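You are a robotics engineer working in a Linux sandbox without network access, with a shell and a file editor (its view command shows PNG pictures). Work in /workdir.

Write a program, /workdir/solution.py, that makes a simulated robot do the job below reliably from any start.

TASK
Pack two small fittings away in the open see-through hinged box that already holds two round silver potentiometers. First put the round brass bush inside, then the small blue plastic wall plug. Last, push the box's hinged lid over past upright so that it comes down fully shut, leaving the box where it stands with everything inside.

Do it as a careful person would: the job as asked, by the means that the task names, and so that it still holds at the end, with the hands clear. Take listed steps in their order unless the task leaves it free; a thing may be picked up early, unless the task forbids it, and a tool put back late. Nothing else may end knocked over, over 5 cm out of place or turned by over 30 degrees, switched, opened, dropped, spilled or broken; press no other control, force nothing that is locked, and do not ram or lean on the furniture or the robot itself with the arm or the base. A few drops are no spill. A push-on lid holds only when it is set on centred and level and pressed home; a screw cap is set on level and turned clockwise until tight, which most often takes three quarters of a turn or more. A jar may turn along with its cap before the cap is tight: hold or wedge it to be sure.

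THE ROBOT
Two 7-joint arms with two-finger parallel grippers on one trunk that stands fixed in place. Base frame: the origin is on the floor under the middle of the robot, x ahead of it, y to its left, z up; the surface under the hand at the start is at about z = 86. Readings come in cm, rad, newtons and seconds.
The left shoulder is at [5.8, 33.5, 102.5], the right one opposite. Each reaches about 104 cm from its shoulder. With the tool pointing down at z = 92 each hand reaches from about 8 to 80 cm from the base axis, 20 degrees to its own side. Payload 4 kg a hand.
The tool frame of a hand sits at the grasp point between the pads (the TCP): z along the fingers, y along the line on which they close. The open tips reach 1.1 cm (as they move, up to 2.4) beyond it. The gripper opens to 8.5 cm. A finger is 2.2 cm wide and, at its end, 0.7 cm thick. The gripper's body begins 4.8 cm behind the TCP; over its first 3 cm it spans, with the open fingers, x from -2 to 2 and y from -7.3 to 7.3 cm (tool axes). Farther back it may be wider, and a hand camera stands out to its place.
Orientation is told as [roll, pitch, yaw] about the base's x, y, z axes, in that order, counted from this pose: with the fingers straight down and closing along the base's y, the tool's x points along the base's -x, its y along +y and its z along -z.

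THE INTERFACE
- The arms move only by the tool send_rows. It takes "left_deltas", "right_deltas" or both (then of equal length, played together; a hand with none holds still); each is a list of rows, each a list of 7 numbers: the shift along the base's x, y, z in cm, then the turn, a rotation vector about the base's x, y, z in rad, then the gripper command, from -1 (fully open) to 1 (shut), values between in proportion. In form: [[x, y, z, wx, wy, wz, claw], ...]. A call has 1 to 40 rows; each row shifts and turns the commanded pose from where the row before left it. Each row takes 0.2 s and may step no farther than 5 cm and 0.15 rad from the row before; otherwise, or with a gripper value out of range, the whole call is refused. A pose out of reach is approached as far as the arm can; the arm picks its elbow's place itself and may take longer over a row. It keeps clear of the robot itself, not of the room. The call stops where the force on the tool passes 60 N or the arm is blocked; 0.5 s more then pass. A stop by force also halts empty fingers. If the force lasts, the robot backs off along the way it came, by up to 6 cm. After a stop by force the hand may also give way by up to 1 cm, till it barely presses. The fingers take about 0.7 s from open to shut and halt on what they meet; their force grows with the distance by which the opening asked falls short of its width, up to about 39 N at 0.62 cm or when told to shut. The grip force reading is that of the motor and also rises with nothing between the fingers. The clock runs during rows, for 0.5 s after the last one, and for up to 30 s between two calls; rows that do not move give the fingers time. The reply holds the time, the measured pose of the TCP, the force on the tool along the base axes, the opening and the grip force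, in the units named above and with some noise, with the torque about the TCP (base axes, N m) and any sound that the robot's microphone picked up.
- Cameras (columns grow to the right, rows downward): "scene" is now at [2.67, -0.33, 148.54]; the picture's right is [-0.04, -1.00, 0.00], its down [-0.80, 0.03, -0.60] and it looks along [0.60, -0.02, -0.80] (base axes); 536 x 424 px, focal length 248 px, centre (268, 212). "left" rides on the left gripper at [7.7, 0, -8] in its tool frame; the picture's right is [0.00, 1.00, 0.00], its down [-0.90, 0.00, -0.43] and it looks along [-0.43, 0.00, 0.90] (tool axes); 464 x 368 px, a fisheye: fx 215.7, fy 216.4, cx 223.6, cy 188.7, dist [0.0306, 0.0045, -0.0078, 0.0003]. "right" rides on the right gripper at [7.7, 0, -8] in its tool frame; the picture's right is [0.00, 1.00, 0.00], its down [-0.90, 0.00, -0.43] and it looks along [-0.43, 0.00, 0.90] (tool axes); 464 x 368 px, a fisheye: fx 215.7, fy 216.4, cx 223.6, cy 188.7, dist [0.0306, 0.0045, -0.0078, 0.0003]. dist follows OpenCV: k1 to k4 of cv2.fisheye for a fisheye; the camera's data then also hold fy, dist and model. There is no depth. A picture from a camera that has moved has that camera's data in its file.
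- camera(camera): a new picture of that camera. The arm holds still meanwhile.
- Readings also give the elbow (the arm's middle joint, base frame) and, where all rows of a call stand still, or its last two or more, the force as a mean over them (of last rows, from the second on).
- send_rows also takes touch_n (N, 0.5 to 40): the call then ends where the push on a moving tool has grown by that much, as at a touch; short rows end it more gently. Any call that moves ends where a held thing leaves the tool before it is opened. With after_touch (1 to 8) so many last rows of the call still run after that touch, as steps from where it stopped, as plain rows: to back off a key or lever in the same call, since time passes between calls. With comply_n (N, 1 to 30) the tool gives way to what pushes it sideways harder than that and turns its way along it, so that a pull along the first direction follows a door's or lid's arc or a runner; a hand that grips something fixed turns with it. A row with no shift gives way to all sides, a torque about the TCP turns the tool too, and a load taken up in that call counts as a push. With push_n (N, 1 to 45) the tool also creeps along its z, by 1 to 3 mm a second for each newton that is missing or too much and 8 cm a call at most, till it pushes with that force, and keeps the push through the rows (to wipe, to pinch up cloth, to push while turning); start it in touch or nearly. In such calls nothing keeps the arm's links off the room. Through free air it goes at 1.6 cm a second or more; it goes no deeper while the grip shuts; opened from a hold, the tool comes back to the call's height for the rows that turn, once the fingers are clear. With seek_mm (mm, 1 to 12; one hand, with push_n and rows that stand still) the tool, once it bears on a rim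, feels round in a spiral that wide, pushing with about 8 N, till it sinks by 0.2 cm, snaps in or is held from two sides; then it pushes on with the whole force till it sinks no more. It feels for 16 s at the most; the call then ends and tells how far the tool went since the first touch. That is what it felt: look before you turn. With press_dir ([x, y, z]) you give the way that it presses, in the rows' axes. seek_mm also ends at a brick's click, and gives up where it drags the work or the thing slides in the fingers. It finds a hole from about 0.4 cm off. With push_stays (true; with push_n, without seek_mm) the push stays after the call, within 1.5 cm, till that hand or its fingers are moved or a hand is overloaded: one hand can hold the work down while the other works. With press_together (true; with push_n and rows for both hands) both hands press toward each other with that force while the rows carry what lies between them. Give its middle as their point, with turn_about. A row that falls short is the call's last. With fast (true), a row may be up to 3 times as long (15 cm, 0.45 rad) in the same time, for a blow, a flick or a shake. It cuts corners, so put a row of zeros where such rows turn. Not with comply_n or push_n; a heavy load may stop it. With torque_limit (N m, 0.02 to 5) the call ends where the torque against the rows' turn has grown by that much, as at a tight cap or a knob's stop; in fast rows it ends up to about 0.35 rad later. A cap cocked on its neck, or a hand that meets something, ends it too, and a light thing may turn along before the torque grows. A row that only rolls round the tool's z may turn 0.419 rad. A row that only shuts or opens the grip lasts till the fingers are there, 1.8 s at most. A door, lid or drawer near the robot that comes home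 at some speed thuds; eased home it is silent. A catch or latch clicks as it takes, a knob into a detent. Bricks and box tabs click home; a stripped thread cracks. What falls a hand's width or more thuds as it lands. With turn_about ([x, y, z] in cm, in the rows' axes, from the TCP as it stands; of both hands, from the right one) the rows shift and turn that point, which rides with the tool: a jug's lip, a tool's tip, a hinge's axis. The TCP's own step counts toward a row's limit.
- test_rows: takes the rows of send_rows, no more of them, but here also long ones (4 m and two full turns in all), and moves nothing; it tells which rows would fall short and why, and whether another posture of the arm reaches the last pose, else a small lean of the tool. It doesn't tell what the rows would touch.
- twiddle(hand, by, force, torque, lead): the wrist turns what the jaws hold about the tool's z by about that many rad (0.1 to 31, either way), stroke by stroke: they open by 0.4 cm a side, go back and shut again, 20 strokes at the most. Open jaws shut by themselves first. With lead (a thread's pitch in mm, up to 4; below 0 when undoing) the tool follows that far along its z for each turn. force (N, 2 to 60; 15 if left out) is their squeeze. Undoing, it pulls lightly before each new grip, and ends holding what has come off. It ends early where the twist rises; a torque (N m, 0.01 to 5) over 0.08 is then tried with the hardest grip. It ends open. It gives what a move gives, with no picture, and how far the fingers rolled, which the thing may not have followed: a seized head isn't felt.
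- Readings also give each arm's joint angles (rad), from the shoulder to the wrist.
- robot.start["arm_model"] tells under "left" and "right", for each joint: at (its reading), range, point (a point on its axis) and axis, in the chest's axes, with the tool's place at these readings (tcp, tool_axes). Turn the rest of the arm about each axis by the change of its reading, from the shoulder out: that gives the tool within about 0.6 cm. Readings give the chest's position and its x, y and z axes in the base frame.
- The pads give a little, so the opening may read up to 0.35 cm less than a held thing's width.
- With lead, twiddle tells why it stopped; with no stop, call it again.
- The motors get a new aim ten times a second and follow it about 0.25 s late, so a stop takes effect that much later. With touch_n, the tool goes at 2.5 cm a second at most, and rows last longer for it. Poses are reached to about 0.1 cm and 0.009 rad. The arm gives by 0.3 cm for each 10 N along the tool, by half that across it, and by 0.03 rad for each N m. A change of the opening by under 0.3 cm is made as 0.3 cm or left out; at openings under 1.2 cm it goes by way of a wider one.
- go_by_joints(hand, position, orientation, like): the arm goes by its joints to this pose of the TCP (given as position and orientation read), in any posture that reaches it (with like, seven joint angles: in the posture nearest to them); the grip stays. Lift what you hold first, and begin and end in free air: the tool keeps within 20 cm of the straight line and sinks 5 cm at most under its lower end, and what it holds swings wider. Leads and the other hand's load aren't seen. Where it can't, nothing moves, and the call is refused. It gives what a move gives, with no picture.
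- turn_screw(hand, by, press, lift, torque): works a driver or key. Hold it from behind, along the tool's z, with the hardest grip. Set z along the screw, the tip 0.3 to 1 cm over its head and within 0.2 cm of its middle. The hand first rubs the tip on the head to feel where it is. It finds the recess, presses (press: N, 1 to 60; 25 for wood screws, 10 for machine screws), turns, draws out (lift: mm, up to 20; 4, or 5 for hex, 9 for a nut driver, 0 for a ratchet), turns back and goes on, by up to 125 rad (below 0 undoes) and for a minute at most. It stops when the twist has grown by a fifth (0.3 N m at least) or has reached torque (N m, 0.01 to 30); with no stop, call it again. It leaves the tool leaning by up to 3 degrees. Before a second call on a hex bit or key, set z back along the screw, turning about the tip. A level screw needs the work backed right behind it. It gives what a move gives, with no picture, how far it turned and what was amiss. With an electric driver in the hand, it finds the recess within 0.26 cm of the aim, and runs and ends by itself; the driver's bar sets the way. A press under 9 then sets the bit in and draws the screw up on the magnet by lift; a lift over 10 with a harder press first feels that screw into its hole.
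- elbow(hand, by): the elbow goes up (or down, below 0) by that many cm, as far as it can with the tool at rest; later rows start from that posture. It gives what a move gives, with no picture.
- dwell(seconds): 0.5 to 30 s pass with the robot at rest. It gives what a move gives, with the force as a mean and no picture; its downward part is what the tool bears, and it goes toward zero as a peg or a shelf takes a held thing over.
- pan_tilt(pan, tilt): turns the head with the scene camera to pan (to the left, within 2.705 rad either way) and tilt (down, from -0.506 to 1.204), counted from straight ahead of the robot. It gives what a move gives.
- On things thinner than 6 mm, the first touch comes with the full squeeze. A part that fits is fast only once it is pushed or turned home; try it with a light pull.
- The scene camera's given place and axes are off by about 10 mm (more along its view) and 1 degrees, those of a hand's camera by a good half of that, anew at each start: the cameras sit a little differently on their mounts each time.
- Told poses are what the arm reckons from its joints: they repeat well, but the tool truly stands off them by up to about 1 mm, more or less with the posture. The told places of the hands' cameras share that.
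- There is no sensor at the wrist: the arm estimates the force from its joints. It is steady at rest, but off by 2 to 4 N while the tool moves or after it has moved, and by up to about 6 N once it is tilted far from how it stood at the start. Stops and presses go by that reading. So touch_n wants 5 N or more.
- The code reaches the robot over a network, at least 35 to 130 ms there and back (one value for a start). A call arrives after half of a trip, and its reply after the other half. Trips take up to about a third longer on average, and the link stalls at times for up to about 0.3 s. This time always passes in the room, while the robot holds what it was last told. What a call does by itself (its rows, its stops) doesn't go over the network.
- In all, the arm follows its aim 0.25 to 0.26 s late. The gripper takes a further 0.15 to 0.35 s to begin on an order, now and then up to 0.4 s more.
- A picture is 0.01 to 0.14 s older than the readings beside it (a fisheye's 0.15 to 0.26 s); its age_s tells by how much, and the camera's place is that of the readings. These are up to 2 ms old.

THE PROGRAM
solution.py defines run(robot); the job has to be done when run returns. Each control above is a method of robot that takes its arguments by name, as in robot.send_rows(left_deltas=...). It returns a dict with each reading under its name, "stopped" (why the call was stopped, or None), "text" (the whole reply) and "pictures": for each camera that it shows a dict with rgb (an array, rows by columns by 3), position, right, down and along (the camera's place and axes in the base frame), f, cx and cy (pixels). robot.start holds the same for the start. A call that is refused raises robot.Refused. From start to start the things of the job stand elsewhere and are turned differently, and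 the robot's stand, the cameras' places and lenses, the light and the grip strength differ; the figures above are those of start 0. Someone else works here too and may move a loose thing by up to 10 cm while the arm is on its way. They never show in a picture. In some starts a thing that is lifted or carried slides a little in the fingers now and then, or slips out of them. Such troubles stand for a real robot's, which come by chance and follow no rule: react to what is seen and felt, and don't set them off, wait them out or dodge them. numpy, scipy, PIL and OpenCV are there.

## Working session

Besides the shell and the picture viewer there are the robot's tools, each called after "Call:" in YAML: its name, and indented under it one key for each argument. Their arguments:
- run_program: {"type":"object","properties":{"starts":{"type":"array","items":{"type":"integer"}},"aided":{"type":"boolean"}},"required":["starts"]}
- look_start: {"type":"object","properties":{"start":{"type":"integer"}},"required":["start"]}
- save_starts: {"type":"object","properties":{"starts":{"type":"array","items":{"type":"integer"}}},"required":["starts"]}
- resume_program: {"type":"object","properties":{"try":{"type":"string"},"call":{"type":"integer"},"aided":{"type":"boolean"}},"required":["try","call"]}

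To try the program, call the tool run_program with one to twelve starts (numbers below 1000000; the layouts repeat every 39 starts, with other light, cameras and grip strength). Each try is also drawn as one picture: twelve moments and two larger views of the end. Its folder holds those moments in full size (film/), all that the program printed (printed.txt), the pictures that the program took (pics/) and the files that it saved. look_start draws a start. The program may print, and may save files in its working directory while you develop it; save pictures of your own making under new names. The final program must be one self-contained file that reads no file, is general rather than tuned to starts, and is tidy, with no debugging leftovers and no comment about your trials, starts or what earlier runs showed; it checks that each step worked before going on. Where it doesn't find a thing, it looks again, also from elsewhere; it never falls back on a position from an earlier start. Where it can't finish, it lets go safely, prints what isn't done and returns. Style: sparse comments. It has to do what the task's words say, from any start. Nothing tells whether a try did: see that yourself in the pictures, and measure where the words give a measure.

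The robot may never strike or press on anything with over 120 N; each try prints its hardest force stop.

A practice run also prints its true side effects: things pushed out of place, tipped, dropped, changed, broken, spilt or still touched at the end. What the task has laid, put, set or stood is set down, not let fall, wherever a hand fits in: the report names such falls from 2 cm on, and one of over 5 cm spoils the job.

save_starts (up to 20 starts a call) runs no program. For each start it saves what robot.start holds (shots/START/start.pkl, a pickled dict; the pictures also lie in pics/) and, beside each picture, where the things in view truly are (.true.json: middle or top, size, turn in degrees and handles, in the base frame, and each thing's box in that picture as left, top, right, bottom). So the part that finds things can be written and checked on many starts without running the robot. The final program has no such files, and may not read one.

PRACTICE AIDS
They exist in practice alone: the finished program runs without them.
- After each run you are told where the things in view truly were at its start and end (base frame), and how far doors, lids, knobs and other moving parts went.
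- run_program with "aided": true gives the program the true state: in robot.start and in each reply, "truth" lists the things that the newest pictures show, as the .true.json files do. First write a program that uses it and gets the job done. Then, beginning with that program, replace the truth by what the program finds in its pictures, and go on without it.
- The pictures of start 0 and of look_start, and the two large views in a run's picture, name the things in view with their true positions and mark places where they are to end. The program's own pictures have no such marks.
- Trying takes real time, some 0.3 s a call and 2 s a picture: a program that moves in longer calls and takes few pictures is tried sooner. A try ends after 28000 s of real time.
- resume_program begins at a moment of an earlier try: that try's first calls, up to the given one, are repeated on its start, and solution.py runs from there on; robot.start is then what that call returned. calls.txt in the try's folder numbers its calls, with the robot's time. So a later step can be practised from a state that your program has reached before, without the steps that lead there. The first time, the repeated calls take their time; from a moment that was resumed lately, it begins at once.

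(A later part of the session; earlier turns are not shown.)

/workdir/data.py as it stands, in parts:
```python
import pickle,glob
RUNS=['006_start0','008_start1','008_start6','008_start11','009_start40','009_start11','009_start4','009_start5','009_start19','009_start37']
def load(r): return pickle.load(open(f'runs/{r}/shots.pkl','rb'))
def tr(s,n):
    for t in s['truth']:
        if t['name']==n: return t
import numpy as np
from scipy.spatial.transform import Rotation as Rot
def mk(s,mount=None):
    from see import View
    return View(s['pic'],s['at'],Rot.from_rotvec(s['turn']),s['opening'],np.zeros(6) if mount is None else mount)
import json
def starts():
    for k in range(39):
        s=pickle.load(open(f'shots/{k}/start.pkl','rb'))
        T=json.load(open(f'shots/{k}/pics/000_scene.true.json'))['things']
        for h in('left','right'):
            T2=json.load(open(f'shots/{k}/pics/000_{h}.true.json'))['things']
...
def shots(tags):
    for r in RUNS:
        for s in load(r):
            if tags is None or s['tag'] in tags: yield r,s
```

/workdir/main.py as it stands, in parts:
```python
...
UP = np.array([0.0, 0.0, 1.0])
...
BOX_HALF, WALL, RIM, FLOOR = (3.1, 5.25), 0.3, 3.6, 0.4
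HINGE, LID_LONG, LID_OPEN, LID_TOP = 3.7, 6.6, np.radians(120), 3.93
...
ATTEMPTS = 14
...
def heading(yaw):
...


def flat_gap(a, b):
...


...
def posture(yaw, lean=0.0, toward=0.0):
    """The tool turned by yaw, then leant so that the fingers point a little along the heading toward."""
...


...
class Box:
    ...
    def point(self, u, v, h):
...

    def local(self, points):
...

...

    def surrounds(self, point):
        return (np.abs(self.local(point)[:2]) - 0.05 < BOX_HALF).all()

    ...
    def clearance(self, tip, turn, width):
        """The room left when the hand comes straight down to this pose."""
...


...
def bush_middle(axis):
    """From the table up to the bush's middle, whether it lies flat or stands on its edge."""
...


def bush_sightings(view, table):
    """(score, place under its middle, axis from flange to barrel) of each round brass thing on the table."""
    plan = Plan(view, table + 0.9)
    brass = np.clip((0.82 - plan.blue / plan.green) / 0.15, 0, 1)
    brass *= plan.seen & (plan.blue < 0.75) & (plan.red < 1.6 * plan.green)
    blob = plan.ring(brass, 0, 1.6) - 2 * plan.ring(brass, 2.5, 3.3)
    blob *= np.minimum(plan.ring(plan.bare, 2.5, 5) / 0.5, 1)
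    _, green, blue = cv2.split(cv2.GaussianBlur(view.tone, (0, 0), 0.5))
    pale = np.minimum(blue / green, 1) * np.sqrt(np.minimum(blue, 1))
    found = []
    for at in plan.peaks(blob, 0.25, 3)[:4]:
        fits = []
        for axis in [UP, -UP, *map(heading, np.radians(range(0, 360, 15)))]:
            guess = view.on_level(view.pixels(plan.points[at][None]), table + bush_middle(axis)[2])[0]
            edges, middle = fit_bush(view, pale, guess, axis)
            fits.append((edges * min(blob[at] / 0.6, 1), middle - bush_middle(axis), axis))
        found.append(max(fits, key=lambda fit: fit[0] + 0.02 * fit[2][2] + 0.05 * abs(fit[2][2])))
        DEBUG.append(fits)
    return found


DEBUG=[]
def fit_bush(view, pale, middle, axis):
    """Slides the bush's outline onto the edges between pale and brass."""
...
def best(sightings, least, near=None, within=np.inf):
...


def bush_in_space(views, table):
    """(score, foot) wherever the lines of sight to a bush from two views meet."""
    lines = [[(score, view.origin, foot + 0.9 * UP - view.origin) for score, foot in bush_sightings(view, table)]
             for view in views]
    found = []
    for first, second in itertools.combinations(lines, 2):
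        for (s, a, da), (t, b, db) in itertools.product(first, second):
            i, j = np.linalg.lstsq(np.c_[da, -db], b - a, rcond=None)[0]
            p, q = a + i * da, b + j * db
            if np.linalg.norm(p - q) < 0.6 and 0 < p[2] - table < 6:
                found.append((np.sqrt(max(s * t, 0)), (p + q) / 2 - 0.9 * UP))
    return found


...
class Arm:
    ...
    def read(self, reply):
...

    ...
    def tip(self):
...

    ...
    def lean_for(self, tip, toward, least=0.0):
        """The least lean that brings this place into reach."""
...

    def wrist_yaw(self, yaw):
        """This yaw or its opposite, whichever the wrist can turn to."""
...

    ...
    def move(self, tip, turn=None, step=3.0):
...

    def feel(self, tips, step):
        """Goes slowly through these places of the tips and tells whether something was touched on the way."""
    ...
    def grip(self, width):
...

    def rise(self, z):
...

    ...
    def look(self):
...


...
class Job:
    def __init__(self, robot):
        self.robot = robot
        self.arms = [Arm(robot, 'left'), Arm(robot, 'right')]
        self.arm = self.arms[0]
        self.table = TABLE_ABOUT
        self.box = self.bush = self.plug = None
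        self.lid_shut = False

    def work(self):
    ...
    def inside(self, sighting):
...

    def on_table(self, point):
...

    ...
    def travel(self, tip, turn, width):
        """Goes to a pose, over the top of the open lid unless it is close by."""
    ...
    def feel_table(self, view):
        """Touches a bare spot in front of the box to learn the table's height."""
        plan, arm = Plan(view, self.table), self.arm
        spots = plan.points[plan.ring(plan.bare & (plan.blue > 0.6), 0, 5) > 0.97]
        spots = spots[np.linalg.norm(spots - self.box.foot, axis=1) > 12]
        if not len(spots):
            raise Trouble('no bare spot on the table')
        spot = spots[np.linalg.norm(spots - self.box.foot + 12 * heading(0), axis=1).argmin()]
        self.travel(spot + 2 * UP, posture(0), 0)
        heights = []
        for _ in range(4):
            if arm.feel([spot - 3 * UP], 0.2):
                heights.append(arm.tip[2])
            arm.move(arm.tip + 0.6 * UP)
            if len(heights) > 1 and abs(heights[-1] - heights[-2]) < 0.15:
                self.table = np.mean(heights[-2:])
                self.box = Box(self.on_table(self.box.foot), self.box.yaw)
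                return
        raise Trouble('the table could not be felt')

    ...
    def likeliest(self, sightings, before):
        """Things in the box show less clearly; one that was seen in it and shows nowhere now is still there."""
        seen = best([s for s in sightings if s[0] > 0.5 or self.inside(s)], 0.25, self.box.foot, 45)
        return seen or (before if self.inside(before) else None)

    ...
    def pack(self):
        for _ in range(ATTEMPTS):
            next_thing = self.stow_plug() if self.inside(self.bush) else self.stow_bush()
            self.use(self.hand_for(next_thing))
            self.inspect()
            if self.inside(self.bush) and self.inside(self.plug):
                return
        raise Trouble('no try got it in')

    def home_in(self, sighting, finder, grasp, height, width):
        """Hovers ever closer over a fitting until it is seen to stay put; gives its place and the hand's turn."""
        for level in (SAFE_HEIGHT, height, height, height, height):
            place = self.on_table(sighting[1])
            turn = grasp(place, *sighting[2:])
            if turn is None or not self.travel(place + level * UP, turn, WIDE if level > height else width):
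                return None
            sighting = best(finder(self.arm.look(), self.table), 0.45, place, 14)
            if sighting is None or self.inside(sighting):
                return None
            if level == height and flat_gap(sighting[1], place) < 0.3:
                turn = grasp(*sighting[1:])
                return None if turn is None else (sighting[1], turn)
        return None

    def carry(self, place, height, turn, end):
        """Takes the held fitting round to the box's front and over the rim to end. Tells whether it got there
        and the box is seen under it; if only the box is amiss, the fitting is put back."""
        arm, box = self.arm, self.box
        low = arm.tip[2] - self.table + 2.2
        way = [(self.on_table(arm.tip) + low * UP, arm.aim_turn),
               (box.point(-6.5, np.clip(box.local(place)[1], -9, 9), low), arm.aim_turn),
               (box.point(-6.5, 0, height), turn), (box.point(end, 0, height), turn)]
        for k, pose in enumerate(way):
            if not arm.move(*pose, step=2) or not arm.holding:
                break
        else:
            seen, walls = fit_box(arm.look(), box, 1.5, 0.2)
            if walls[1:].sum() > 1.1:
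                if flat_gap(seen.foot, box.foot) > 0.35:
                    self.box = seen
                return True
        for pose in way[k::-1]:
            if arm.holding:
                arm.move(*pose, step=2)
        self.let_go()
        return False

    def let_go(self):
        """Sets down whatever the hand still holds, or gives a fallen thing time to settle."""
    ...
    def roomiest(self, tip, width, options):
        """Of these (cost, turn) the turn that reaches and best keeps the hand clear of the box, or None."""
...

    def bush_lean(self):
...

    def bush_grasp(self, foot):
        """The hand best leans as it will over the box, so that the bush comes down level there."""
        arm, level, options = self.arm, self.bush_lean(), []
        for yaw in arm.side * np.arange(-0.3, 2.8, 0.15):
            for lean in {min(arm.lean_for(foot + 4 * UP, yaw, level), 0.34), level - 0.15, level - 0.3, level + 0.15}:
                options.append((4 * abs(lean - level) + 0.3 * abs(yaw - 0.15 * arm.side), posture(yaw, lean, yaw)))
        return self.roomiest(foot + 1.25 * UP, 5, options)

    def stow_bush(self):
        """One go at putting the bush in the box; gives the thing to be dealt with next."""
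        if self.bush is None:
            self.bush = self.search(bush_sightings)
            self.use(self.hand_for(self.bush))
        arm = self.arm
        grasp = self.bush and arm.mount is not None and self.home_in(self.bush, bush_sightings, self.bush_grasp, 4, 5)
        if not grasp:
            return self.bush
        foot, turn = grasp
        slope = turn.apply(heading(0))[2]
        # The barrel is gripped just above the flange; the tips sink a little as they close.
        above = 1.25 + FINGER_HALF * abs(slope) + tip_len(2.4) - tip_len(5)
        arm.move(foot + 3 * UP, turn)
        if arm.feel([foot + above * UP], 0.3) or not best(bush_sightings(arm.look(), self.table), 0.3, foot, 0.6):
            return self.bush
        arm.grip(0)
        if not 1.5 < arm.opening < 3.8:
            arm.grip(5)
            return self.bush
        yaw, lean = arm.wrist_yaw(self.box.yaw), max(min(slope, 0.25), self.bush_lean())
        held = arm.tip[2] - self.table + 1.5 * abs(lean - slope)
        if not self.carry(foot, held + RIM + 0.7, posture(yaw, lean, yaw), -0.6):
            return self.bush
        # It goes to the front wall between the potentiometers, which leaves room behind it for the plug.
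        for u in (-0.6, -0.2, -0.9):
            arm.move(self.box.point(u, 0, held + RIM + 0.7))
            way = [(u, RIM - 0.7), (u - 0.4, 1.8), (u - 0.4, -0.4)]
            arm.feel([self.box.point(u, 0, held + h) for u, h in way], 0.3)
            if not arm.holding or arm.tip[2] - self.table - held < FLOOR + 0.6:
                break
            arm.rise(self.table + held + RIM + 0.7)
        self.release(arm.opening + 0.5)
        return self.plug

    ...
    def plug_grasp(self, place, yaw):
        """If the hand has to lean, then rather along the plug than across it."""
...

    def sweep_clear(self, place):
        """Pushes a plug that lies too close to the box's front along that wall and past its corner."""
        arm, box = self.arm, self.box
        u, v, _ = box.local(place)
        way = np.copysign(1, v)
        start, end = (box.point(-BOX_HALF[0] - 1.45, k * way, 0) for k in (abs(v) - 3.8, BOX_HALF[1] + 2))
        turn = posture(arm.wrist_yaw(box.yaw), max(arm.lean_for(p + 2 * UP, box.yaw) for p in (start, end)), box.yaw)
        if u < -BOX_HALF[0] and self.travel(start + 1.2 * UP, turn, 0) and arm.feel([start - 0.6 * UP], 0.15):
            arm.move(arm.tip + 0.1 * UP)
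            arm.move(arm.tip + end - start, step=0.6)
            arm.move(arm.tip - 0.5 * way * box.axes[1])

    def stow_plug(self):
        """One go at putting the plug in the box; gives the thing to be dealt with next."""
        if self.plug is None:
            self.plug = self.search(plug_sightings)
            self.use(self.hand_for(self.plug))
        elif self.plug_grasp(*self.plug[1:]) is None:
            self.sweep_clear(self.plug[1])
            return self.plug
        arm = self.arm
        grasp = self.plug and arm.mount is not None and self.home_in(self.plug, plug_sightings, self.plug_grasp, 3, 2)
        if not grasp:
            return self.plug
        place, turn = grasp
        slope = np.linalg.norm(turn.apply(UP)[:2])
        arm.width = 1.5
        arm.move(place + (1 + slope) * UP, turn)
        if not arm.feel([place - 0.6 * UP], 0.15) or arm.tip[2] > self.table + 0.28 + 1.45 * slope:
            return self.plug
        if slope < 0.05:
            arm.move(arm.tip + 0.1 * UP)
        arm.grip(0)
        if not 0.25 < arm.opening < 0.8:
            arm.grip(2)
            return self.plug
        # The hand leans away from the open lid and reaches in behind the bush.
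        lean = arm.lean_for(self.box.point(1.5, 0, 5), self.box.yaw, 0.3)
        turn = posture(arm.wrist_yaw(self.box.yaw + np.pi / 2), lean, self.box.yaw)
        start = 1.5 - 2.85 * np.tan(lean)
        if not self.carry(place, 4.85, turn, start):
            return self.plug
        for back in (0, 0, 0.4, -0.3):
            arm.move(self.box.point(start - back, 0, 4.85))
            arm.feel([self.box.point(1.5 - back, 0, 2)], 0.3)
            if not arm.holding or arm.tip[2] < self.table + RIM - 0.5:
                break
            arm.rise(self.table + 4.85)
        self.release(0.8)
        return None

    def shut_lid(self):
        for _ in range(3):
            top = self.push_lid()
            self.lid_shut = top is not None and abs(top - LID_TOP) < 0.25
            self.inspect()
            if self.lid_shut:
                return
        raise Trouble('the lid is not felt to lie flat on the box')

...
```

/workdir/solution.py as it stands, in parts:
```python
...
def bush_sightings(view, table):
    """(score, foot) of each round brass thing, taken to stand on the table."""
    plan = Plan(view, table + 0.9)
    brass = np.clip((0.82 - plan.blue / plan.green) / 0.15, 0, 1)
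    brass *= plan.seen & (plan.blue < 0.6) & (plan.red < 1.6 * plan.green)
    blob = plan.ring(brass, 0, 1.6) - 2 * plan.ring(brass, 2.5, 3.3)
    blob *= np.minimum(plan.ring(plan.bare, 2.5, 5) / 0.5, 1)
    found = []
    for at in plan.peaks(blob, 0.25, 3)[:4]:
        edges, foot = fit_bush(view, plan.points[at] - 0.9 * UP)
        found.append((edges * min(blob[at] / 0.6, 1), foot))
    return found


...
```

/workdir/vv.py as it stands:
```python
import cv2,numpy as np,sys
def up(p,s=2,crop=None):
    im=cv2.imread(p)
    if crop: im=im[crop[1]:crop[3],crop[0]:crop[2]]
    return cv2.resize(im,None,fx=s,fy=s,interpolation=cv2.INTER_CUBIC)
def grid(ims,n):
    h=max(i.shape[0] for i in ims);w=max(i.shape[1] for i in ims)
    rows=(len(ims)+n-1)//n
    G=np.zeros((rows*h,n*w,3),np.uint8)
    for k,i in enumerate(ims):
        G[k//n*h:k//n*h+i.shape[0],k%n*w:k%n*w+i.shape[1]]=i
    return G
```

```bash
cd /workdir && cat dbg.py drop.py ev.py e8.py && ls && ls runs 2>/dev/null | tail -30
```

```text
# ======== development logging (not part of the final program)
import pickle as _pk, sys as _sys, time as _time
_LOG=[]; _T=[None]
np.set_printoptions(precision=2,suppress=True,linewidth=200)
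def _who():
    f=_sys._getframe(2); n=[]
    while f and len(n)<3 and f.f_code.co_name!='work':
        if f.f_code.co_name not in('_w','_send','_look'): n.append(f.f_code.co_name)
        f=f.f_back
    return '<'.join(n)
_osend=Arm.send
def _send(self,poses,**o):
    ok=_osend(self,poses,**o)
    if not ok or self.width==0 and len(poses)==1: print('  ',_who(),self.name,'ok' if ok else 'STOP' if self.stopped else 'SHORT','goal',poses[-1][0],'tcp',self.tcp,'tip h %.2f'%(self.tip[2]-86),'open',self.opening,self._r[self.name+'_force'],(self._r['stopped'] or '')[:70],self._r['clock'],[l for l in self._r['text'].split('\n') if l.startswith('heard') or 'out of reach' in l])
    return ok
Arm.send=_send
_oread=Arm.read
def _read(self,r): self._r=r; _oread(self,r)
Arm.read=_read
def _look(self):
    r=self.robot.camera(camera=self.name); pic=r['pictures'][self.name]
    _LOG.append(dict(tag=_who(),hand=self.name,pic=pic,truth=r.get('truth'),at=self.tcp,turn=self.turn.as_rotvec(),opening=self.opening,mount=self.mount,table=_T[0].table))
    return View(pic,self.tcp,self.turn,self.opening,np.zeros(6) if self.mount is None else self.mount)
Arm.look=_look
def _fmt(x):
    if isinstance(x,Box): return f'Box{x.foot} {np.degrees(x.yaw):.1f}'
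    if isinstance(x,Rot): return f'R{x.as_euler("xyz")}'
    if isinstance(x,(tuple,list)): return '('+' '.join(map(_fmt,x))+')'
    if isinstance(x,(float,np.floating)): return f'{x:.2f}'
    return '' if isinstance(x,View) else str(x)
def _wrap(f,after=None):
    def _w(*a,**k):
        r=f(*a,**k); print(f'[{len(_LOG)}]',f.__name__,_fmt(r),after(*a) if after else ''); return r
    return _w
for _n in('fit_mount','fit_box','lid_tint','bush_in_space'): globals()[_n]=_wrap(globals()[_n])
Job.inspect=_wrap(Job.inspect,lambda j:f'{j.arm.name} {_fmt(j.box)} bush {_fmt(j.bush)} plug {_fmt(j.plug)}')
Job.feel_table=_wrap(Job.feel_table,lambda j,v:f'{j.table:.2f} {_fmt(j.box)} {_fmt(j.bush)}')
for _n in('home_in','carry','push_lid','search','stow_bush','stow_plug'): setattr(Job,_n,_wrap(getattr(Job,_n)))
_oinit=Job.__init__
def _init(self,robot): _T[0]=self; _oinit(self,robot)
Job.__init__=_init
_orun=run
def run(robot):
    try: _orun(robot)
    finally:
        _pk.dump(_LOG,open('shots.pkl','wb')); print('.'*2600)

# ======== development: forced drops
_DROPS={}
_ocarry=Job.carry
def _carry(self,place,height,turn,end):
    key='bush' if end==-0.6 else 'plug'
    if key in _DROPS:
        u=_DROPS.pop(key); arm=self.arm; omove=arm.move
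        def mv(tip,turn=None,step=3.):
            if abs(self.box.local(tip)[0]-end)<1e-6:
                print('DROP',key,round(u,2))
                omove(self.box.point(u,0,height),turn,step); arm.width=arm.opening+.6; _osend(arm,[(arm.aim,arm.aim_turn)]); arm.width=0; _osend(arm,[(arm.aim,arm.aim_turn)]); del arm.move
            return omove(tip,turn,step)
        arm.move=mv
    return _ocarry(self,place,height,turn,end)
Job.carry=_carry
_orun2=run
def run(robot):
    g=np.random.default_rng(int(robot.start['pictures']['scene']['rgb'].sum()))
    _DROPS.update(bush=g.uniform(-4.3,-1.5),plug=g.uniform(-4.8,-2.9))
    _orun2(robot)
import sys,glob,re
from d2 import *
for d in sorted(glob.glob(f'runs/{sys.argv[1]}_start*'),key=lambda x:int(x.split('start')[1])):
    out=[]
    for l in open(d+'/printed.txt'):
        if l.startswith('...'): continue
        if ' inspect ' in l: out.append('I'+l.split()[2][0])
        elif 'home_in' in l and l.startswith('['): out.append('H-' if 'None' in l else 'H')
        elif l.startswith('[') and ' carry ' in l: out.append('C' if 'True' in l else 'C-')
        elif l.startswith('[') and 'search' in l: out.append('SEARCH')
        elif l.startswith('[') and 'push_lid' in l: out.append('L'+l.split()[2])
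        elif l.startswith('[') and 'fit_box' in l:
            w=[float(x) for x in re.findall(r'\[([-\d. ]+)\]\)',l)[0].split()]; out.append('w%.2f/%.1f'%(w[0],sum(w[1:])) if w[0]<0.55 and (w[0]>0.3 or sum(w[1:])<1.6) else '')
        elif l.startswith('[') and 'fit_mount' in l: out.append('M-' if 'None' in l else '')
        elif l.startswith('[') and 'lid_tint' in l: out.append('t'+l.split()[2])
        elif l.startswith('   '):
            who=l.split()[0].split('<'); h=re.findall(r'tip h (\S+) open (\S+)',l)[0]
            if 'feel_table' in who or 'push_lid' in who and who[0]=='feel' and 3.9<float(h[0])<4.5: continue
            out.append(f"{who[0]}:{who[1]}{'!SHORT' if 'SHORT' in l else ''}({h[0]},{float(h[1]):.1f})".replace('stow_',''))
        elif not l.startswith('['): out.append(l.strip()[:60] if not l.startswith('Done') else 'OK')
    print(d[5:],' '.join(x for x in out if x))
    try: L=load(d[5:])
    except FileNotFoundError: continue
    for n in('brass guide bush','blue wall plug','clear parts box'):
        last=None;path=[]
        for k,s in enumerate(L):
            t=tr(s,n)
            if t and not s['tag'].startswith('carry') and (last is None or np.linalg.norm(np.subtract(t['centre'],last))>0.5):
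                last=t['centre']; path.append(f"{k}:{last}{'' if not t['tilt'] else 't%d'%t['tilt']}")
        if len(path)>(2 if 'box' not in n else 1) : print('     ',n[-4:],*path)
from d2 import *
import sys,collections,time
E=collections.defaultdict(list);cnt=collections.Counter();B=[]
part=int(sys.argv[1]); T=[]
for i,(r,k,tag,s,m) in enumerate(allshots(old=False)):
    if i%2!=part or tag.startswith('carry'): continue
    w=where(s,'brass guide bush')
    if w in(None,'air'): continue
    t=tr(s,'brass guide bush'); pose={0:'up',1:'edge',2:'inv'}[round(t['tilt']/90)]
    if w!='table': w+='-top' if tag=='inspect2' else '-side'
    elif tag.startswith(('home','stow')): w='hover'
    elif tag.startswith('look'): w='far'
    cnt[r,w,pose]+=1
    if cnt[r,w,pose]>(3 if pose=='up' else 8): continue
    v=mk(s,m); c=np.array(t['centre'])
    if v.sample(v.clear,(c+[[0,2,0],[0,-2,0],[0,0,0]])[None]).min()<.99 or np.linalg.norm(v.origin-c)>50: continue
    M.DEBUG.clear(); t0=time.time(); S=M.bush_sightings(v,s['table']); T.append(time.time()-t0)
    B+=[(round(float(g[0]),2),r,k) for g in S if M.flat_gap(g[1],c)>=2.5]
    G=[(g,f) for g,f in zip(S,M.DEBUG) if M.flat_gap(g[1],c)<2.5]
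    if not G: E[w,pose].append([0,0,0,0,np.nan,np.nan]); continue
    g,f=max(G,key=lambda x:x[0][0]); sc=[x[0] for x in f]
    e=max(f[2:],key=lambda x:x[0])
    E[w,pose].append([g[0],sc[0]-sc[1],max(sc[:2])-e[0],{'up':1,'edge':0,'inv':-1}[pose]==g[2][2],M.flat_gap(g[1],c),np.degrees(np.arctan2(e[2][1],e[2][0]))%360])
pickle.dump((dict(E),B,T),open(f'v/e8_{part}.pkl','wb'))
aided1.py
aided2.py
aided3.py
c1.py
c10.py
c11.py
c12.py
c13.py
c2.py
c3.py
c4.py
c5.py
c6.py
c7.py
c8.py
c9.py
d1.py
d2.py
d3.py
data.py
dbg.py
drop.py
e1.py
e2.py
e3.py
e4.py
e5.py
e6.py
e7.py
e8.py
e8b.py
ev.py
expl_base.py
geo.py
main.py
main_v1.py
main_v2.py
mounts.pkl
pics
runs
see.py
shots
solution.py
start0
summ.py
tr.py
tr2.py
v
vv.py
008_start11
008_start6
009_start11
009_start19
009_start37
009_start4
009_start40
009_start5
010_start2
010_start7
011_start12
011_start13
011_start14
011_start15
011_start16
011_start17
011_start18
011_start20
011_start21
011_start3
011_start8
011_start9
012_start22
012_start23
012_start24
012_start25
012_start26
012_start27
012_start28
012_start29
```

```bash
cd /workdir && python ev.py 012 | cut -c1-900; cat d2.py; ls runs/012_start27
```

```text
012_start22 Il t-0.00 t0.02 H grip:bush(1.23,2.5) move:mv(3.36,0.0) C- Il H grip:bush(1.30,2.4) move:mv(3.58,0.0) C- Il H grip:bush(1.25,2.4) DROP bush -2.27 C- Il H- w0.51/2.2 Ir H feel:plug(-0.06,1.5) grip:plug(0.05,0.4) DROP plug -3.11 C- Ir feel:push_lid(4.66,0.0) L4.20 w0.41/2.3 Ir feel:push_lid(4.69,0.0) L4.22 Ir feel:push_lid(4.70,0.0) L4.23 Ir Stopped: the lid is not felt to lie flat on the box. Not done: the lid is not shut.
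      bush 0:[66.0, 18.0, 86.9] 8:[62.6, 14.1, 86.9] 20:[68.1, 2.8, 87.3]t180
012_start23 Il t0.00 t0.03 H grip:bush(1.24,2.4) DROP bush -3.78 C- Il SEARCH Ir SEARCH H- Ir SEARCH H- Ir SEARCH H- Ir SEARCH H- Ir move:travel!SHORT(25.77,8.5) SEARCH H- Ir SEARCH H- Ir SEARCH H- Ir SEARCH H- Ir SEARCH H- Ir SEARCH H- move:travel!SHORT(17.03,8.5) Ir SEARCH H- Ir SEARCH H- Ir Stopped: no try got it in. Not done: the bush is not in the box, the wall plug is not i
012_start24 Il t0.00 t0.03 H grip:bush(1.23,2.5) DROP bush -1.79 C- Il H feel:plug(0.32,1.5) grip:plug(0.32,0.5) DROP plug -4.09 C- Ir H- Il H- Il H- Il H- Il H- Il H- Il H- Il H- move:travel!SHORT(14.31,8.5) Il H- Il H- Il H- Il H- Il Stopped: no try got it in. Not done: the wall plug is not in the box, the lid is not sh
012_start25 Il t0.01 tnan H grip:bush(1.21,2.5) DROP bush -1.96 C- Il H feel:plug(-0.01,1.4) grip:plug(0.13,0.4) DROP plug -4.67 C- Il H feel:plug(0.12,1.5) grip:plug(0.39,0.0) Il feel:sweep_clear(-0.04,0.0) Il H feel:plug(-0.03,1.5) grip:plug(0.11,0.4) move:carry(3.98,0.0) C- Il H feel:plug(-0.03,1.5) grip:plug(0.12,0.4) C feel:plug(2.47,0.4) Il L3.96 Il OK
      plug 0:[59.0, -3.3, 86.2] 13:[56.6, 12.9, 86.2]t90 18:[58.0, 12.9, 86.2] 21:[58.1, 2.8, 86.2] 26:[54.8, 6.1, 86.2] 32:[63.5, 12.9, 88.4]
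012_start26 Il t-0.00 tnan H grip:bush(1.24,2.5) DROP bush -3.94 C- Il H- Il SEARCH H- Il H- Il SEARCH H- Il H- Il H- Il H- Il H- Il H- Il H- Il H- Il H- move:travel!SHORT(12.38,8.5) Il H- Il Stopped: no try got it in. Not done: the bush is not in the box, the wall plug is not i
012_start27 Il t0.00 t0.03 H grip:bush(1.16,2.5) DROP bush -3.06 C- Il H grip:bush(1.28,3.4) C feel:bush(2.52,3.4) feel:bush(2.55,3.4) feel:bush(1.66,3.4) Ir H feel:plug(0.00,1.5) grip:plug(0.14,0.4) move:mv(2.37,0.0) C- Ir H feel:plug(0.09,1.5) grip:plug(0.10,0.5) DROP plug -3.44 C- Ir H feel:plug(-0.01,1.5) grip:plug(0.11,0.5) move:carry(2.30,0.0) C- Il H feel:plug(-0.04,1.5) grip:plug(0.09,0.5) move:carry(2.28,0.0) C- Il H feel:plug(-0.05,1.5) grip:plug(0.06,0.4) C Il L3.95 Il OK
      bush 0:[56.0, 18.0, 86.9] 8:[50.1, 3.2, 86.9]t180 12:[50.7, 12.7, 86.9]t180 17:[55.2, 3.0, 87.3]t180 43:[55.3, 3.7, 87.5]t172
      plug 0:[54.0, -13.3, 86.2] 22:[56.3, -6.1, 86.2]t90 27:[46.2, 3.8, 86.2]t90 32:[44.7, 4.1, 86.2]t90 37:[47.3, 5.2, 86.2]t180 43:[56.9, 2.4, 86.6]t180
       box 0:[57.0, 3.0, 87.8] 17:[56.3, 3.0, 87.8] 43:[55.1, 2.7, 87.8]
012_start28 w0.44/2.2 Il tnan tnan H grip:bush(1.23,2.5) move:mv(3.36,0.0) C- Il H grip:bush(1.23,2.4) DROP bush -3.35 C- Il H- Ir H- Ir H- Ir H- Ir H- Ir H- Ir H- Ir H- Ir H- Ir H- Ir H- Ir H- Ir Stopped: no try got it in. Not done: the bush is not in the box, the wall plug is not i
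      bush 0:[56.0, 13.0, 86.9] 8:[55.6, 12.5, 86.9] 14:[49.6, -1.8, 86.9]t180
012_start29 Il t0.01 tnan H grip:bush(1.24,2.5) DROP bush -3.94 C- Il SEARCH H- Il SEARCH H- Il SEARCH H- Il SEARCH H- move:travel!SHORT(14.26,8.5) Il SEARCH H- Il SEARCH H- Il SEARCH H- Il SEARCH H- Il SEARCH H- move:travel!SHORT(14.23,8.5) Il SEARCH H- Il SEARCH H- Il SEARCH H- Il SEARCH H- move:travel!SHORT(12.08,8.5) Il Stopped: no try got it in. Not done: the bush is not in the box, the wall plug is not i
import pickle,glob,numpy as np,cv2,importlib
import main as M
from scipy.spatial.transform import Rotation as Rot
from vv import grid
np.set_printoptions(precision=2,suppress=True,linewidth=200)
def load(r): return pickle.load(open(f'runs/{r}/shots.pkl','rb'))
def tr(s,n):
    for t in s['truth'] or []:
        if t['name']==n: return t
def mounts(L):
    m={}
    for s in L:
        if s['mount'] is not None: m[s['hand']]=s['mount']
    return m
def mk(s,m): return M.View(s['pic'],s['at'],Rot.from_rotvec(s['turn']),s['opening'],m.get(s['hand'],np.zeros(6)))
def crop(v,p,half=45,s=4,marks=()):
    c=v.pixels(np.array(p,float))
    im=cv2.cvtColor(v.pic['rgb'],cv2.COLOR_RGB2BGR)
    A=np.array([[s,0,-s*(c[0]-half)],[0,s,-s*(c[1]-half)]],float)
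    o=cv2.warpAffine(im,A,(2*half*s,2*half*s),flags=cv2.INTER_CUBIC)
    for pts,col in marks:
        for q in v.pixels(np.array(pts,float)).reshape(-1,2):
            q=A@np.r_[q,1]; cv2.circle(o,(int(q[0]),int(q[1])),1,col,-1)
    return o
def bush_pts(foot):
    circle=np.array([M.heading(a) for a in np.linspace(0,2*np.pi,24,endpoint=False)])
    return foot+np.concatenate([r*circle+h*M.UP for r,h in M.BUSH_RINGS])
from data import RUNS as OLD
_OM=pickle.load(open('mounts.pkl','rb'))
def allshots(new=None,old=True):
    if old:
        for r in OLD:
            if r in('008_start11','008_start1'): continue
            for k,s in enumerate(load(r)):
                yield r,k,s['tag'],s,{h:_OM[(r,h)] for h in('left','right') if (r,h) in _OM}
    for p in sorted(glob.glob('runs/*/shots.pkl')):
        r=p.split('/')[1]
        if int(r[:3])<10 or (new and not any(r.startswith(n) for n in new)): continue
        L=load(r);m=mounts(L);n=0
        for k,s in enumerate(L):
            t=s['tag'].split('<')[0]
            if t=='inspect': t+=str(n%3); n+=1
            if t=='home_in' or t=='carry': t+=s['tag'].split('<')[1][4:]
            if s['truth']: yield r,k,t,s,m
def where(s,name):
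    t=tr(s,name); b=tr(s,'clear parts box'); l=tr(s,'clear box lid')
    if t is None: return None
    if b and abs(t['centre'][0]-b['centre'][0])<3 and abs(t['centre'][1]-b['centre'][1])<5.2:
        return 'air' if t['foot_top_z'][0]>88.4 else 'lid' if l and l['now']<20 else 'in'
    return 'table' if t['foot_top_z'][0]<86.15 else 'air'
calls.txt
film
film.png
pics
printed.txt
shots.pkl
solution.py
```

```bash
cd /workdir && cp main.py main_mid.py && python - <<'EOF'
s=open('main.py').read()
def rep(a,b,n=1):
    global s
    assert s.count(a)==n,(a,s.count(a))
    s=s.replace(a,b)
rep("        DEBUG.append(fits)\n","")
rep("DEBUG=[]\n","")
rep("(plan.blue < 0.75) & (plan.red","(plan.blue < 0.6) & (plan.red")
rep('''    """(score, foot) wherever the lines of sight to a bush from two views meet."""
    lines = [[(score, view.origin, foot + 0.9 * UP - view.origin) for score, foot in bush_sightings(view, table)]
             for view in views]
''','''    """(score, foot, axis) wherever the lines of sight to a bush from two views meet."""
    lines = [[(score, axis, view.origin, foot + bush_middle(axis) - view.origin)
              for score, foot, axis in bush_sightings(view, table)] for view in views]
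''')
rep("for (s, a, da), (t, b, db) in","for (s, one, a, da), (t, other, b, db) in")
rep('''                found.append((np.sqrt(max(s * t, 0)), (p + q) / 2 - 0.9 * UP))
''','''                axis = one if s > t else other
                found.append((np.sqrt(max(s * t, 0)), (p + q) / 2 - bush_middle(axis), axis))
''')
rep('''        self.box = self.bush = self.plug = None
        self.lid_shut = False
''','''        self.box = self.bush = self.plug = self.bare_spot = None
        self.flange_up = self.lid_shut = False
        self.attempt = 0
''')
rep('''        spot = spots[np.linalg.norm(spots - self.box.foot + 12 * heading(0), axis=1).argmin()]
''','''        self.bare_spot = spot = spots[np.linalg.norm(spots - self.box.foot + 12 * heading(0), axis=1).argmin()]
''')
rep("if s[0] > 0.5 or self.inside(s)]","if s[0] > 0.4 or self.inside(s)]")
rep("        for _ in range(ATTEMPTS):\n","        for self.attempt in range(ATTEMPTS):\n")
rep('''        """Hovers ever closer over a fitting until it is seen to stay put; gives its place and the hand's turn."""
''','''        """Hovers ever closer over a fitting until it is seen to stay put; gives that sighting and the hand's turn."""
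''')
rep('''            sighting = best(finder(self.arm.look(), self.table), 0.45, place, 14)
            if sighting is None or self.inside(sighting):
                return None
            if level == height and flat_gap(sighting[1], place) < 0.3:
                turn = grasp(*sighting[1:])
                return None if turn is None else (sighting[1], turn)
        return None
''','''            found = finder(self.arm.look(), self.table)
            seen = best(found, 0.45, place, 14) or best(found, 0.3, place, 2)
            if seen is None and level > height:
                continue
            if seen is None or self.inside(seen):
                return None
            sighting = seen
            if level == height and flat_gap(seen[1], place) < 0.3:
                turn = grasp(*seen[1:])
                return None if turn is None else (*seen[1:], turn)
        return None
''')
rep('''    def bush_grasp(self, foot):
        """The hand best leans as it will over the box, so that the bush comes down level there."""
        arm, level, options = self.arm, self.bush_lean(), []
        for yaw in arm.side * np.arange(-0.3, 2.8, 0.15):
            for lean in {min(arm.lean_for(foot + 4 * UP, yaw, level), 0.34), level - 0.15, level - 0.3, level + 0.15}:
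                options.append((4 * abs(lean - level) + 0.3 * abs(yaw - 0.15 * arm.side), posture(yaw, lean, yaw)))
        return self.roomiest(foot + 1.25 * UP, 5, options)
''','''    def bush_grasp(self, foot, axis):
        """The hand best leans as it will over the box, so that the bush comes down level there."""
        arm, level, options = self.arm, self.bush_lean(), []
        if not axis[2]:
            along = np.arctan2(axis[1], axis[0])
            options = [(abs(lean + 0.3), posture(arm.wrist_yaw(along), lean, along)) for lean in np.arange(-4, 2) * 0.15]
            return self.roomiest(foot + 0.3 * axis + 0.8 * UP, 5, options)
        # Each new attempt looks from another side, in case glare hid the bush.
        liked = arm.side * (0.15 + 0.5 * (self.attempt % 3))
        for yaw in arm.side * np.arange(-0.3, 2.8, 0.15):
            for lean in {min(arm.lean_for(foot + 4 * UP, yaw, level), 0.34), level - 0.15, level - 0.3, level + 0.15}:
                options.append((4 * abs(lean - level) + 0.3 * abs(yaw - liked), posture(yaw, lean, yaw)))
        return self.roomiest(foot + 1.25 * UP, 5, options)

    def lay_flat(self, foot, axis, turn):
        """Takes a bush that stands on its edge to a bare spot and tips it onto its flange there."""
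        arm = self.arm
        arm.move(foot + 0.3 * axis + 3.8 * UP, turn)
        if arm.feel([foot + 0.3 * axis + 0.9 * UP], 0.3):
            return
        arm.grip(0)
        arm.rise(self.table + 3.5)
        if arm.holding and self.travel(self.bare_spot + 3.5 * UP, Rot.from_rotvec(0.6 * np.cross(axis, UP)) * turn, 0):
            self.bush = (1, self.bare_spot, UP)
        self.let_go()
''')
rep('''        foot, turn = grasp
        slope = turn.apply(heading(0))[2]
''','''        foot, axis, turn = grasp
        if not axis[2]:
            self.lay_flat(foot, axis, turn)
            return self.bush
        slope = turn.apply(heading(0))[2]
''')
rep('''        if arm.feel([foot + above * UP], 0.3) or not best(bush_sightings(arm.look(), self.table), 0.3, foot, 0.6):
            return self.bush
''','''        if arm.feel([foot + above * UP], 0.3):
            return self.bush
        seen = best(bush_sightings(arm.look(), self.table), 0.45, foot, 14)
        if seen and flat_gap(seen[1], foot) > 0.6:
            return self.bush
''')
rep('''            arm.grip(5)
            return self.bush
''','''            arm.grip(5)
            return self.bush
        self.flange_up = arm.opening > 3
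''')
rep('''            if not arm.holding or arm.tip[2] - self.table - held < FLOOR + 0.6:
                break
            arm.rise(self.table + held + RIM + 0.7)
''','''            # Round the wide flange the fingers come to rest on the potentiometers.
            if not arm.holding or arm.tip[2] - self.table - held < FLOOR + (1.1 if self.flange_up else 0.6):
                break
''')
rep('''        elif self.plug_grasp(*self.plug[1:]) is None:
            self.sweep_clear(self.plug[1])
            return self.plug
''','''        elif self.hemmed_in(*self.plug[1:]):
            self.sweep_clear(self.plug[1])
            return self.plug
''')
rep('''    def sweep_clear(self, place):
''','''    def hemmed_in(self, place, yaw):
        upright = posture(self.arm.wrist_yaw(yaw))
        return self.box.local(place)[0] < -BOX_HALF[0] and self.box.clearance(place, upright, 2) < 0.4

    def sweep_clear(self, place):
''')
rep('''        u, v, _ = box.local(place)
        way = np.copysign(1, v)
''','''        v = box.local(place)[1]
        way = np.copysign(1, v)
''')
rep("        if u < -BOX_HALF[0] and self.travel(start","        if self.travel(start")
rep("        place, turn = grasp\n","        place, _, turn = grasp\n")
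rep('''        # The hand leans away from the open lid and reaches in behind the bush.
''','''        # The hand leans away from the open lid and reaches in behind the bush, or lays the plug on it.
        bush_at = self.box.local(self.bush[1])[0]
        u = np.clip(bush_at, -0.6, 1.2) if self.flange_up or bush_at > -0.4 else 1.5
''')
rep("arm.lean_for(self.box.point(1.5, 0, 5), self.box.yaw, 0.3)","arm.lean_for(self.box.point(u, 0, 5), self.box.yaw, 0.3)")
rep("start = 1.5 - 2.85 * np.tan(lean)","start = u - 2.85 * np.tan(lean)")
rep("self.box.point(1.5 - back, 0, 2)","self.box.point(u - back, 0, 2)")
rep('''                break
            arm.rise(self.table + 4.85)
''','''                break
''')
rep("abs(top - LID_TOP) < 0.25","abs(top - LID_TOP) < 0.18")
open('main.py','w').write(s)
EOF
awk 'length>120{print FILENAME": "FNR}' main.py; python -c "import main"; grep -h "inspect" runs/01[01]*/printed.txt | grep -v push_lid | head -40 | cut -c1-200
```

```text
main.py: 747
[5] inspect  left Box[61.87  7.88 85.96] 0.0 bush (0.84 [60.83 22.87 85.93]) plug (0.77 [44.02 37.84 85.96] 1.72)
[12] inspect  left Box[61.92  7.88 85.96] 0.0 bush (0.57 [60.91  7.73 86.32]) plug (0.85 [58.95 -8.34 85.96] 1.58)
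[18] inspect  left Box[61.87  7.88 85.96] 0.0 bush (0.51 [59.93  7.29 87.29]) plug (0.76 [63.57  7.87 85.96] 1.78)
[21] inspect  left Box[61.87  7.83 85.96] 0.0 bush (0.39 [60.02  7.34 87.24]) plug (0.72 [43.9  37.87 85.96] 1.72)
[5] inspect  left Box[52.05 -1.97 85.98] 0.0 bush (0.89 [51.02 13.06 85.95]) plug (0.89 [ 49.09 -18.19  85.98] 1.57)
[10] inspect  left Box[52.05 -1.97 85.98] 0.0 bush (0.89 [58.79  9.08 85.96]) plug (0.87 [ 49.09 -18.2   85.98] 1.57)
[17] inspect  right Box[51.9  -1.92 85.98] 0.0 bush (0.55 [50.97 -1.87 86.13]) plug (0.88 [ 48.89 -18.26  85.98] 1.58)
[23] inspect  right Box[52.   -1.92 85.98] 0.7 bush (0.51 [51.   -1.89 86.12]) plug (0.86 [54.19 -2.01 85.98] 1.54)
[26] inspect  right Box[52.   -1.92 85.98] 0.7 bush (0.41 [50.99 -1.92 86.18]) plug (0.86 [54.43 -1.79 85.98] 1.54)
[5] inspect  left Box[61.89  2.94 85.99] 0.0 bush (0.80 [60.99 17.92 85.97]) plug (0.79 [ 58.89 -13.34  85.99] 1.57)
[12] inspect  right Box[62.04  2.89 85.99] 0.0 bush (0.65 [61.05  2.92 86.21]) plug (0.81 [ 58.92 -13.56  85.99] 1.56)
[18] inspect  left Box[62.24  2.94 85.99] 0.7 bush (0.54 [60.98  2.88 86.57]) plug (0.68 [63.69  3.14 85.99] 1.57)
[21] inspect  left Box[62.19  2.89 85.99] 0.7 bush (0.47 [61.04  2.94 86.48]) plug (0.28 [63.84  3.27 85.99] 1.62)
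[5] inspect  left Box[61.94  2.89 85.97] 0.0 bush (0.69 [60.94 17.88 85.94]) plug (0.69 [ 59.   -13.38  85.97] 1.57)
[12] inspect  right Box[62.09  2.89 85.97] 0.0 bush (0.61 [61.08  2.7  86.46]) plug (0.85 [ 58.92 -13.47  85.97] 1.56)
[21] inspect  left Box[62.19  2.89 85.97] 0.7 bush (0.51 [61.12  2.75 86.46]) plug (0.72 [63.65  3.32 85.97] -1.55)
[24] inspect  left Box[62.2   2.84 85.97] 1.4 bush (0.37 [61.07  2.77 86.52]) plug (0.35 [63.73  2.58 85.97] 1.48)
[5] inspect  left Box[51.96  3.   85.98] 0.0 bush (0.76 [50.96 18.06 85.89]) plug (0.83 [ 49.13 -13.37  85.98] 1.58)
[12] inspect  right Box[52.01  2.95 85.98] 0.0 bush (0.60 [51.08  3.03 86.27]) plug (0.88 [ 48.98 -13.35  85.98] -1.57)
[18] inspect  left Box[52.11  2.96 85.98] 1.4 bush (0.55 [51.08  3.11 86.39]) plug (0.79 [54.05  3.25 85.98] 1.76)
[21] inspect  left Box[52.16  2.96 85.98] 1.4 bush (0.44 [51.05  3.08 86.44]) plug (0.46 [54.05  3.28 85.98] 1.77)
[8] inspect  left Box[52.    3.05 85.98] 0.0 bush (0.83 [50.94 18.05 86.02]) plug (0.88 [ 49.12 -13.25  85.98] 1.58)
[15] inspect  right Box[51.95  3.   85.98] 0.0 bush (0.58 [50.93  3.09 86.3 ]) plug (0.84 [ 48.91 -13.32  85.98] -1.57)
[20] inspect  right Box[51.95  3.   85.98] 0.0 bush (0.49 [50.91  3.11 86.35]) plug (0.92 [49.1   3.2  85.98] -1.59)
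[23] inspect  right Box[52.    3.   85.98] 0.0 bush (0.36 [50.91  3.11 86.31]) plug (0.84 [49.1   3.16 85.98] -1.59)
[5] inspect  left Box[62.04 -2.03 85.98] 0.0 bush (0.78 [61.09 12.95 85.9 ]) plug (0.74 [ 59.08 -18.35  85.98] 1.58)
[10] inspect  left Box[62.09 -2.03 85.98] 0.0 bush (0.78 [67.06 10.35 85.94]) plug (0.68 [ 59.14 -18.33  85.98] 1.57)
[17] inspect  right Box[62.14 -1.93 85.98] 0.0 bush (0.63 [61.27 -2.06 86.41]) plug (0.65 [ 59.06 -18.28  85.98] 1.56)
[23] inspect  right Box[62.44 -1.93 85.98] 0.7 bush (0.57 [61.33 -2.08 86.4 ]) plug (0.53 [63.87 -1.48 85.98] 1.50)
[26] inspect  right Box[62.44 -1.93 85.98] 0.7 bush (0.46 [61.37 -2.   86.29]) plug (0.27 [63.83 -1.61 85.98] 1.49)
[5] inspect  left Box[66.98  3.07 85.95] 0.0 bush (0.77 [65.93 17.99 85.92]) plug (0.81 [ 64.18 -13.38  85.95] 1.58)
[12] inspect  right Box[66.98  2.87 85.95] 0.0 bush (0.62 [66.12  3.01 86.2 ]) plug (0.79 [ 63.89 -13.29  85.95] 1.56)
[18] inspect  left Box[67.03  3.02 85.95] 0.7 bush (0.52 [66.06  3.13 86.26]) plug (0.78 [68.64  3.24 85.95] 1.58)
[21] inspect  left Box[67.03  3.02 85.95] 0.7 bush (0.38 [65.95  3.05 86.49]) plug (0.67 [68.91  3.55 85.95] 1.57)
[5] inspect  left Box[52.   -2.1  85.95] 0.0 bush (0.84 [50.99 13.01 85.85]) plug (0.89 [ 49.16 -18.41  85.95] 1.58)
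[12] inspect  right Box[51.9  -2.   85.95] 0.0 bush (0.61 [50.9  -2.13 86.38]) plug (0.80 [ 48.82 -18.39  85.95] -1.56)
[18] inspect  right Box[52.2  -2.   85.95] 0.7 bush (0.55 [51.   -2.18 86.54]) plug (0.68 [53.72 -1.93 85.95] 1.66)
[21] inspect  right Box[52.25 -2.   85.95] 1.4 bush (0.45 [51.05 -2.16 86.42]) plug (0.65 [54.03 -2.33 85.95] 1.67)
[5] inspect  left Box[61.95 12.98 85.98] 0.0 bush (0.78 [60.91 27.97 85.95]) plug (0.87 [59.03 -3.27 85.98] 1.58)
[12] inspect  left Box[61.9  12.98 85.98] 0.0 bush (0.59 [60.89 12.91 86.57]) plug (0.79 [59.01 -3.24 85.98] 1.58)
```

```bash
cd /workdir && python - <<'EOF'
s=open('main.py').read()
def rep(a,b,n=1):
    global s
    assert s.count(a)==n,(a,s.count(a))
    s=s.replace(a,b)
rep('''            options = [(abs(lean + 0.3), posture(arm.wrist_yaw(along), lean, along)) for lean in np.arange(-4, 2) * 0.15]
''','''            options = [(abs(lean - 0.3), posture(arm.wrist_yaw(along), -lean, along)) for lean in (0.15, 0.3, 0.45)]
''')
rep('''        arm.rise(self.table + 3.5)
        if arm.holding and self.travel(self.bare_spot + 3.5 * UP, Rot.from_rotvec(0.6 * np.cross(axis, UP)) * turn, 0):
            self.bush = (1, self.bare_spot, UP)
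        self.let_go()
''','''        tipped = Rot.from_rotvec(0.6 * np.cross(axis, UP)) * turn
        for place, hold in ((self.on_table(arm.tip), turn), (self.box.round_front(foot), turn), (self.spot, tipped)):
            if not arm.holding or not arm.move(place + 3 * UP, hold, step=2):
                break
        self.let_go()
''')
rep("self.plug = self.bare_spot = None","self.plug = self.spot = None")
rep('''        self.bare_spot = spot = spots[np.linalg.norm(spots - self.box.foot + 12 * heading(0), axis=1).argmin()]
        self.travel(spot + 2 * UP, posture(0), 0)
''','''        self.spot = spots[np.linalg.norm(spots - self.box.foot + 12 * heading(0), axis=1).argmin()]
        self.travel(self.spot + 2 * UP, posture(0), 0)
''')
rep("if arm.feel([spot - 3 * UP], 0.2):","if arm.feel([self.spot - 3 * UP], 0.2):")
rep("                self.box = Box(self.on_table(self.box.foot), self.box.yaw)\n","                self.box, self.spot = Box(self.on_table(self.box.foot), self.box.yaw), self.on_table(self.spot)\n")
rep('''        low = arm.tip[2] - self.table + 2.2
        way = [(self.on_table(arm.tip) + low * UP, arm.aim_turn),
               (box.point(-6.5, np.clip(box.local(place)[1], -9, 9), low), arm.aim_turn),
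''','''        lift = (arm.tip[2] - self.table + 2.2) * UP
        way = [(self.on_table(arm.tip) + lift, arm.aim_turn), (box.round_front(place) + lift, arm.aim_turn),
''')
rep('''    def surrounds(self, point):
''','''    def round_front(self, point):
        """A place on the way from this point to the front of the box."""
        return self.point(-6.5, np.clip(self.local(point)[1], -9, 9), 0)

    def surrounds(self, point):
''')
open('main.py','w').write(s)
EOF
awk 'length>120{print FILENAME": "FNR}' main.py; python -c "import main"; cat main.py dbg.py drop.py > solution.py
```

```text
(no output)
```

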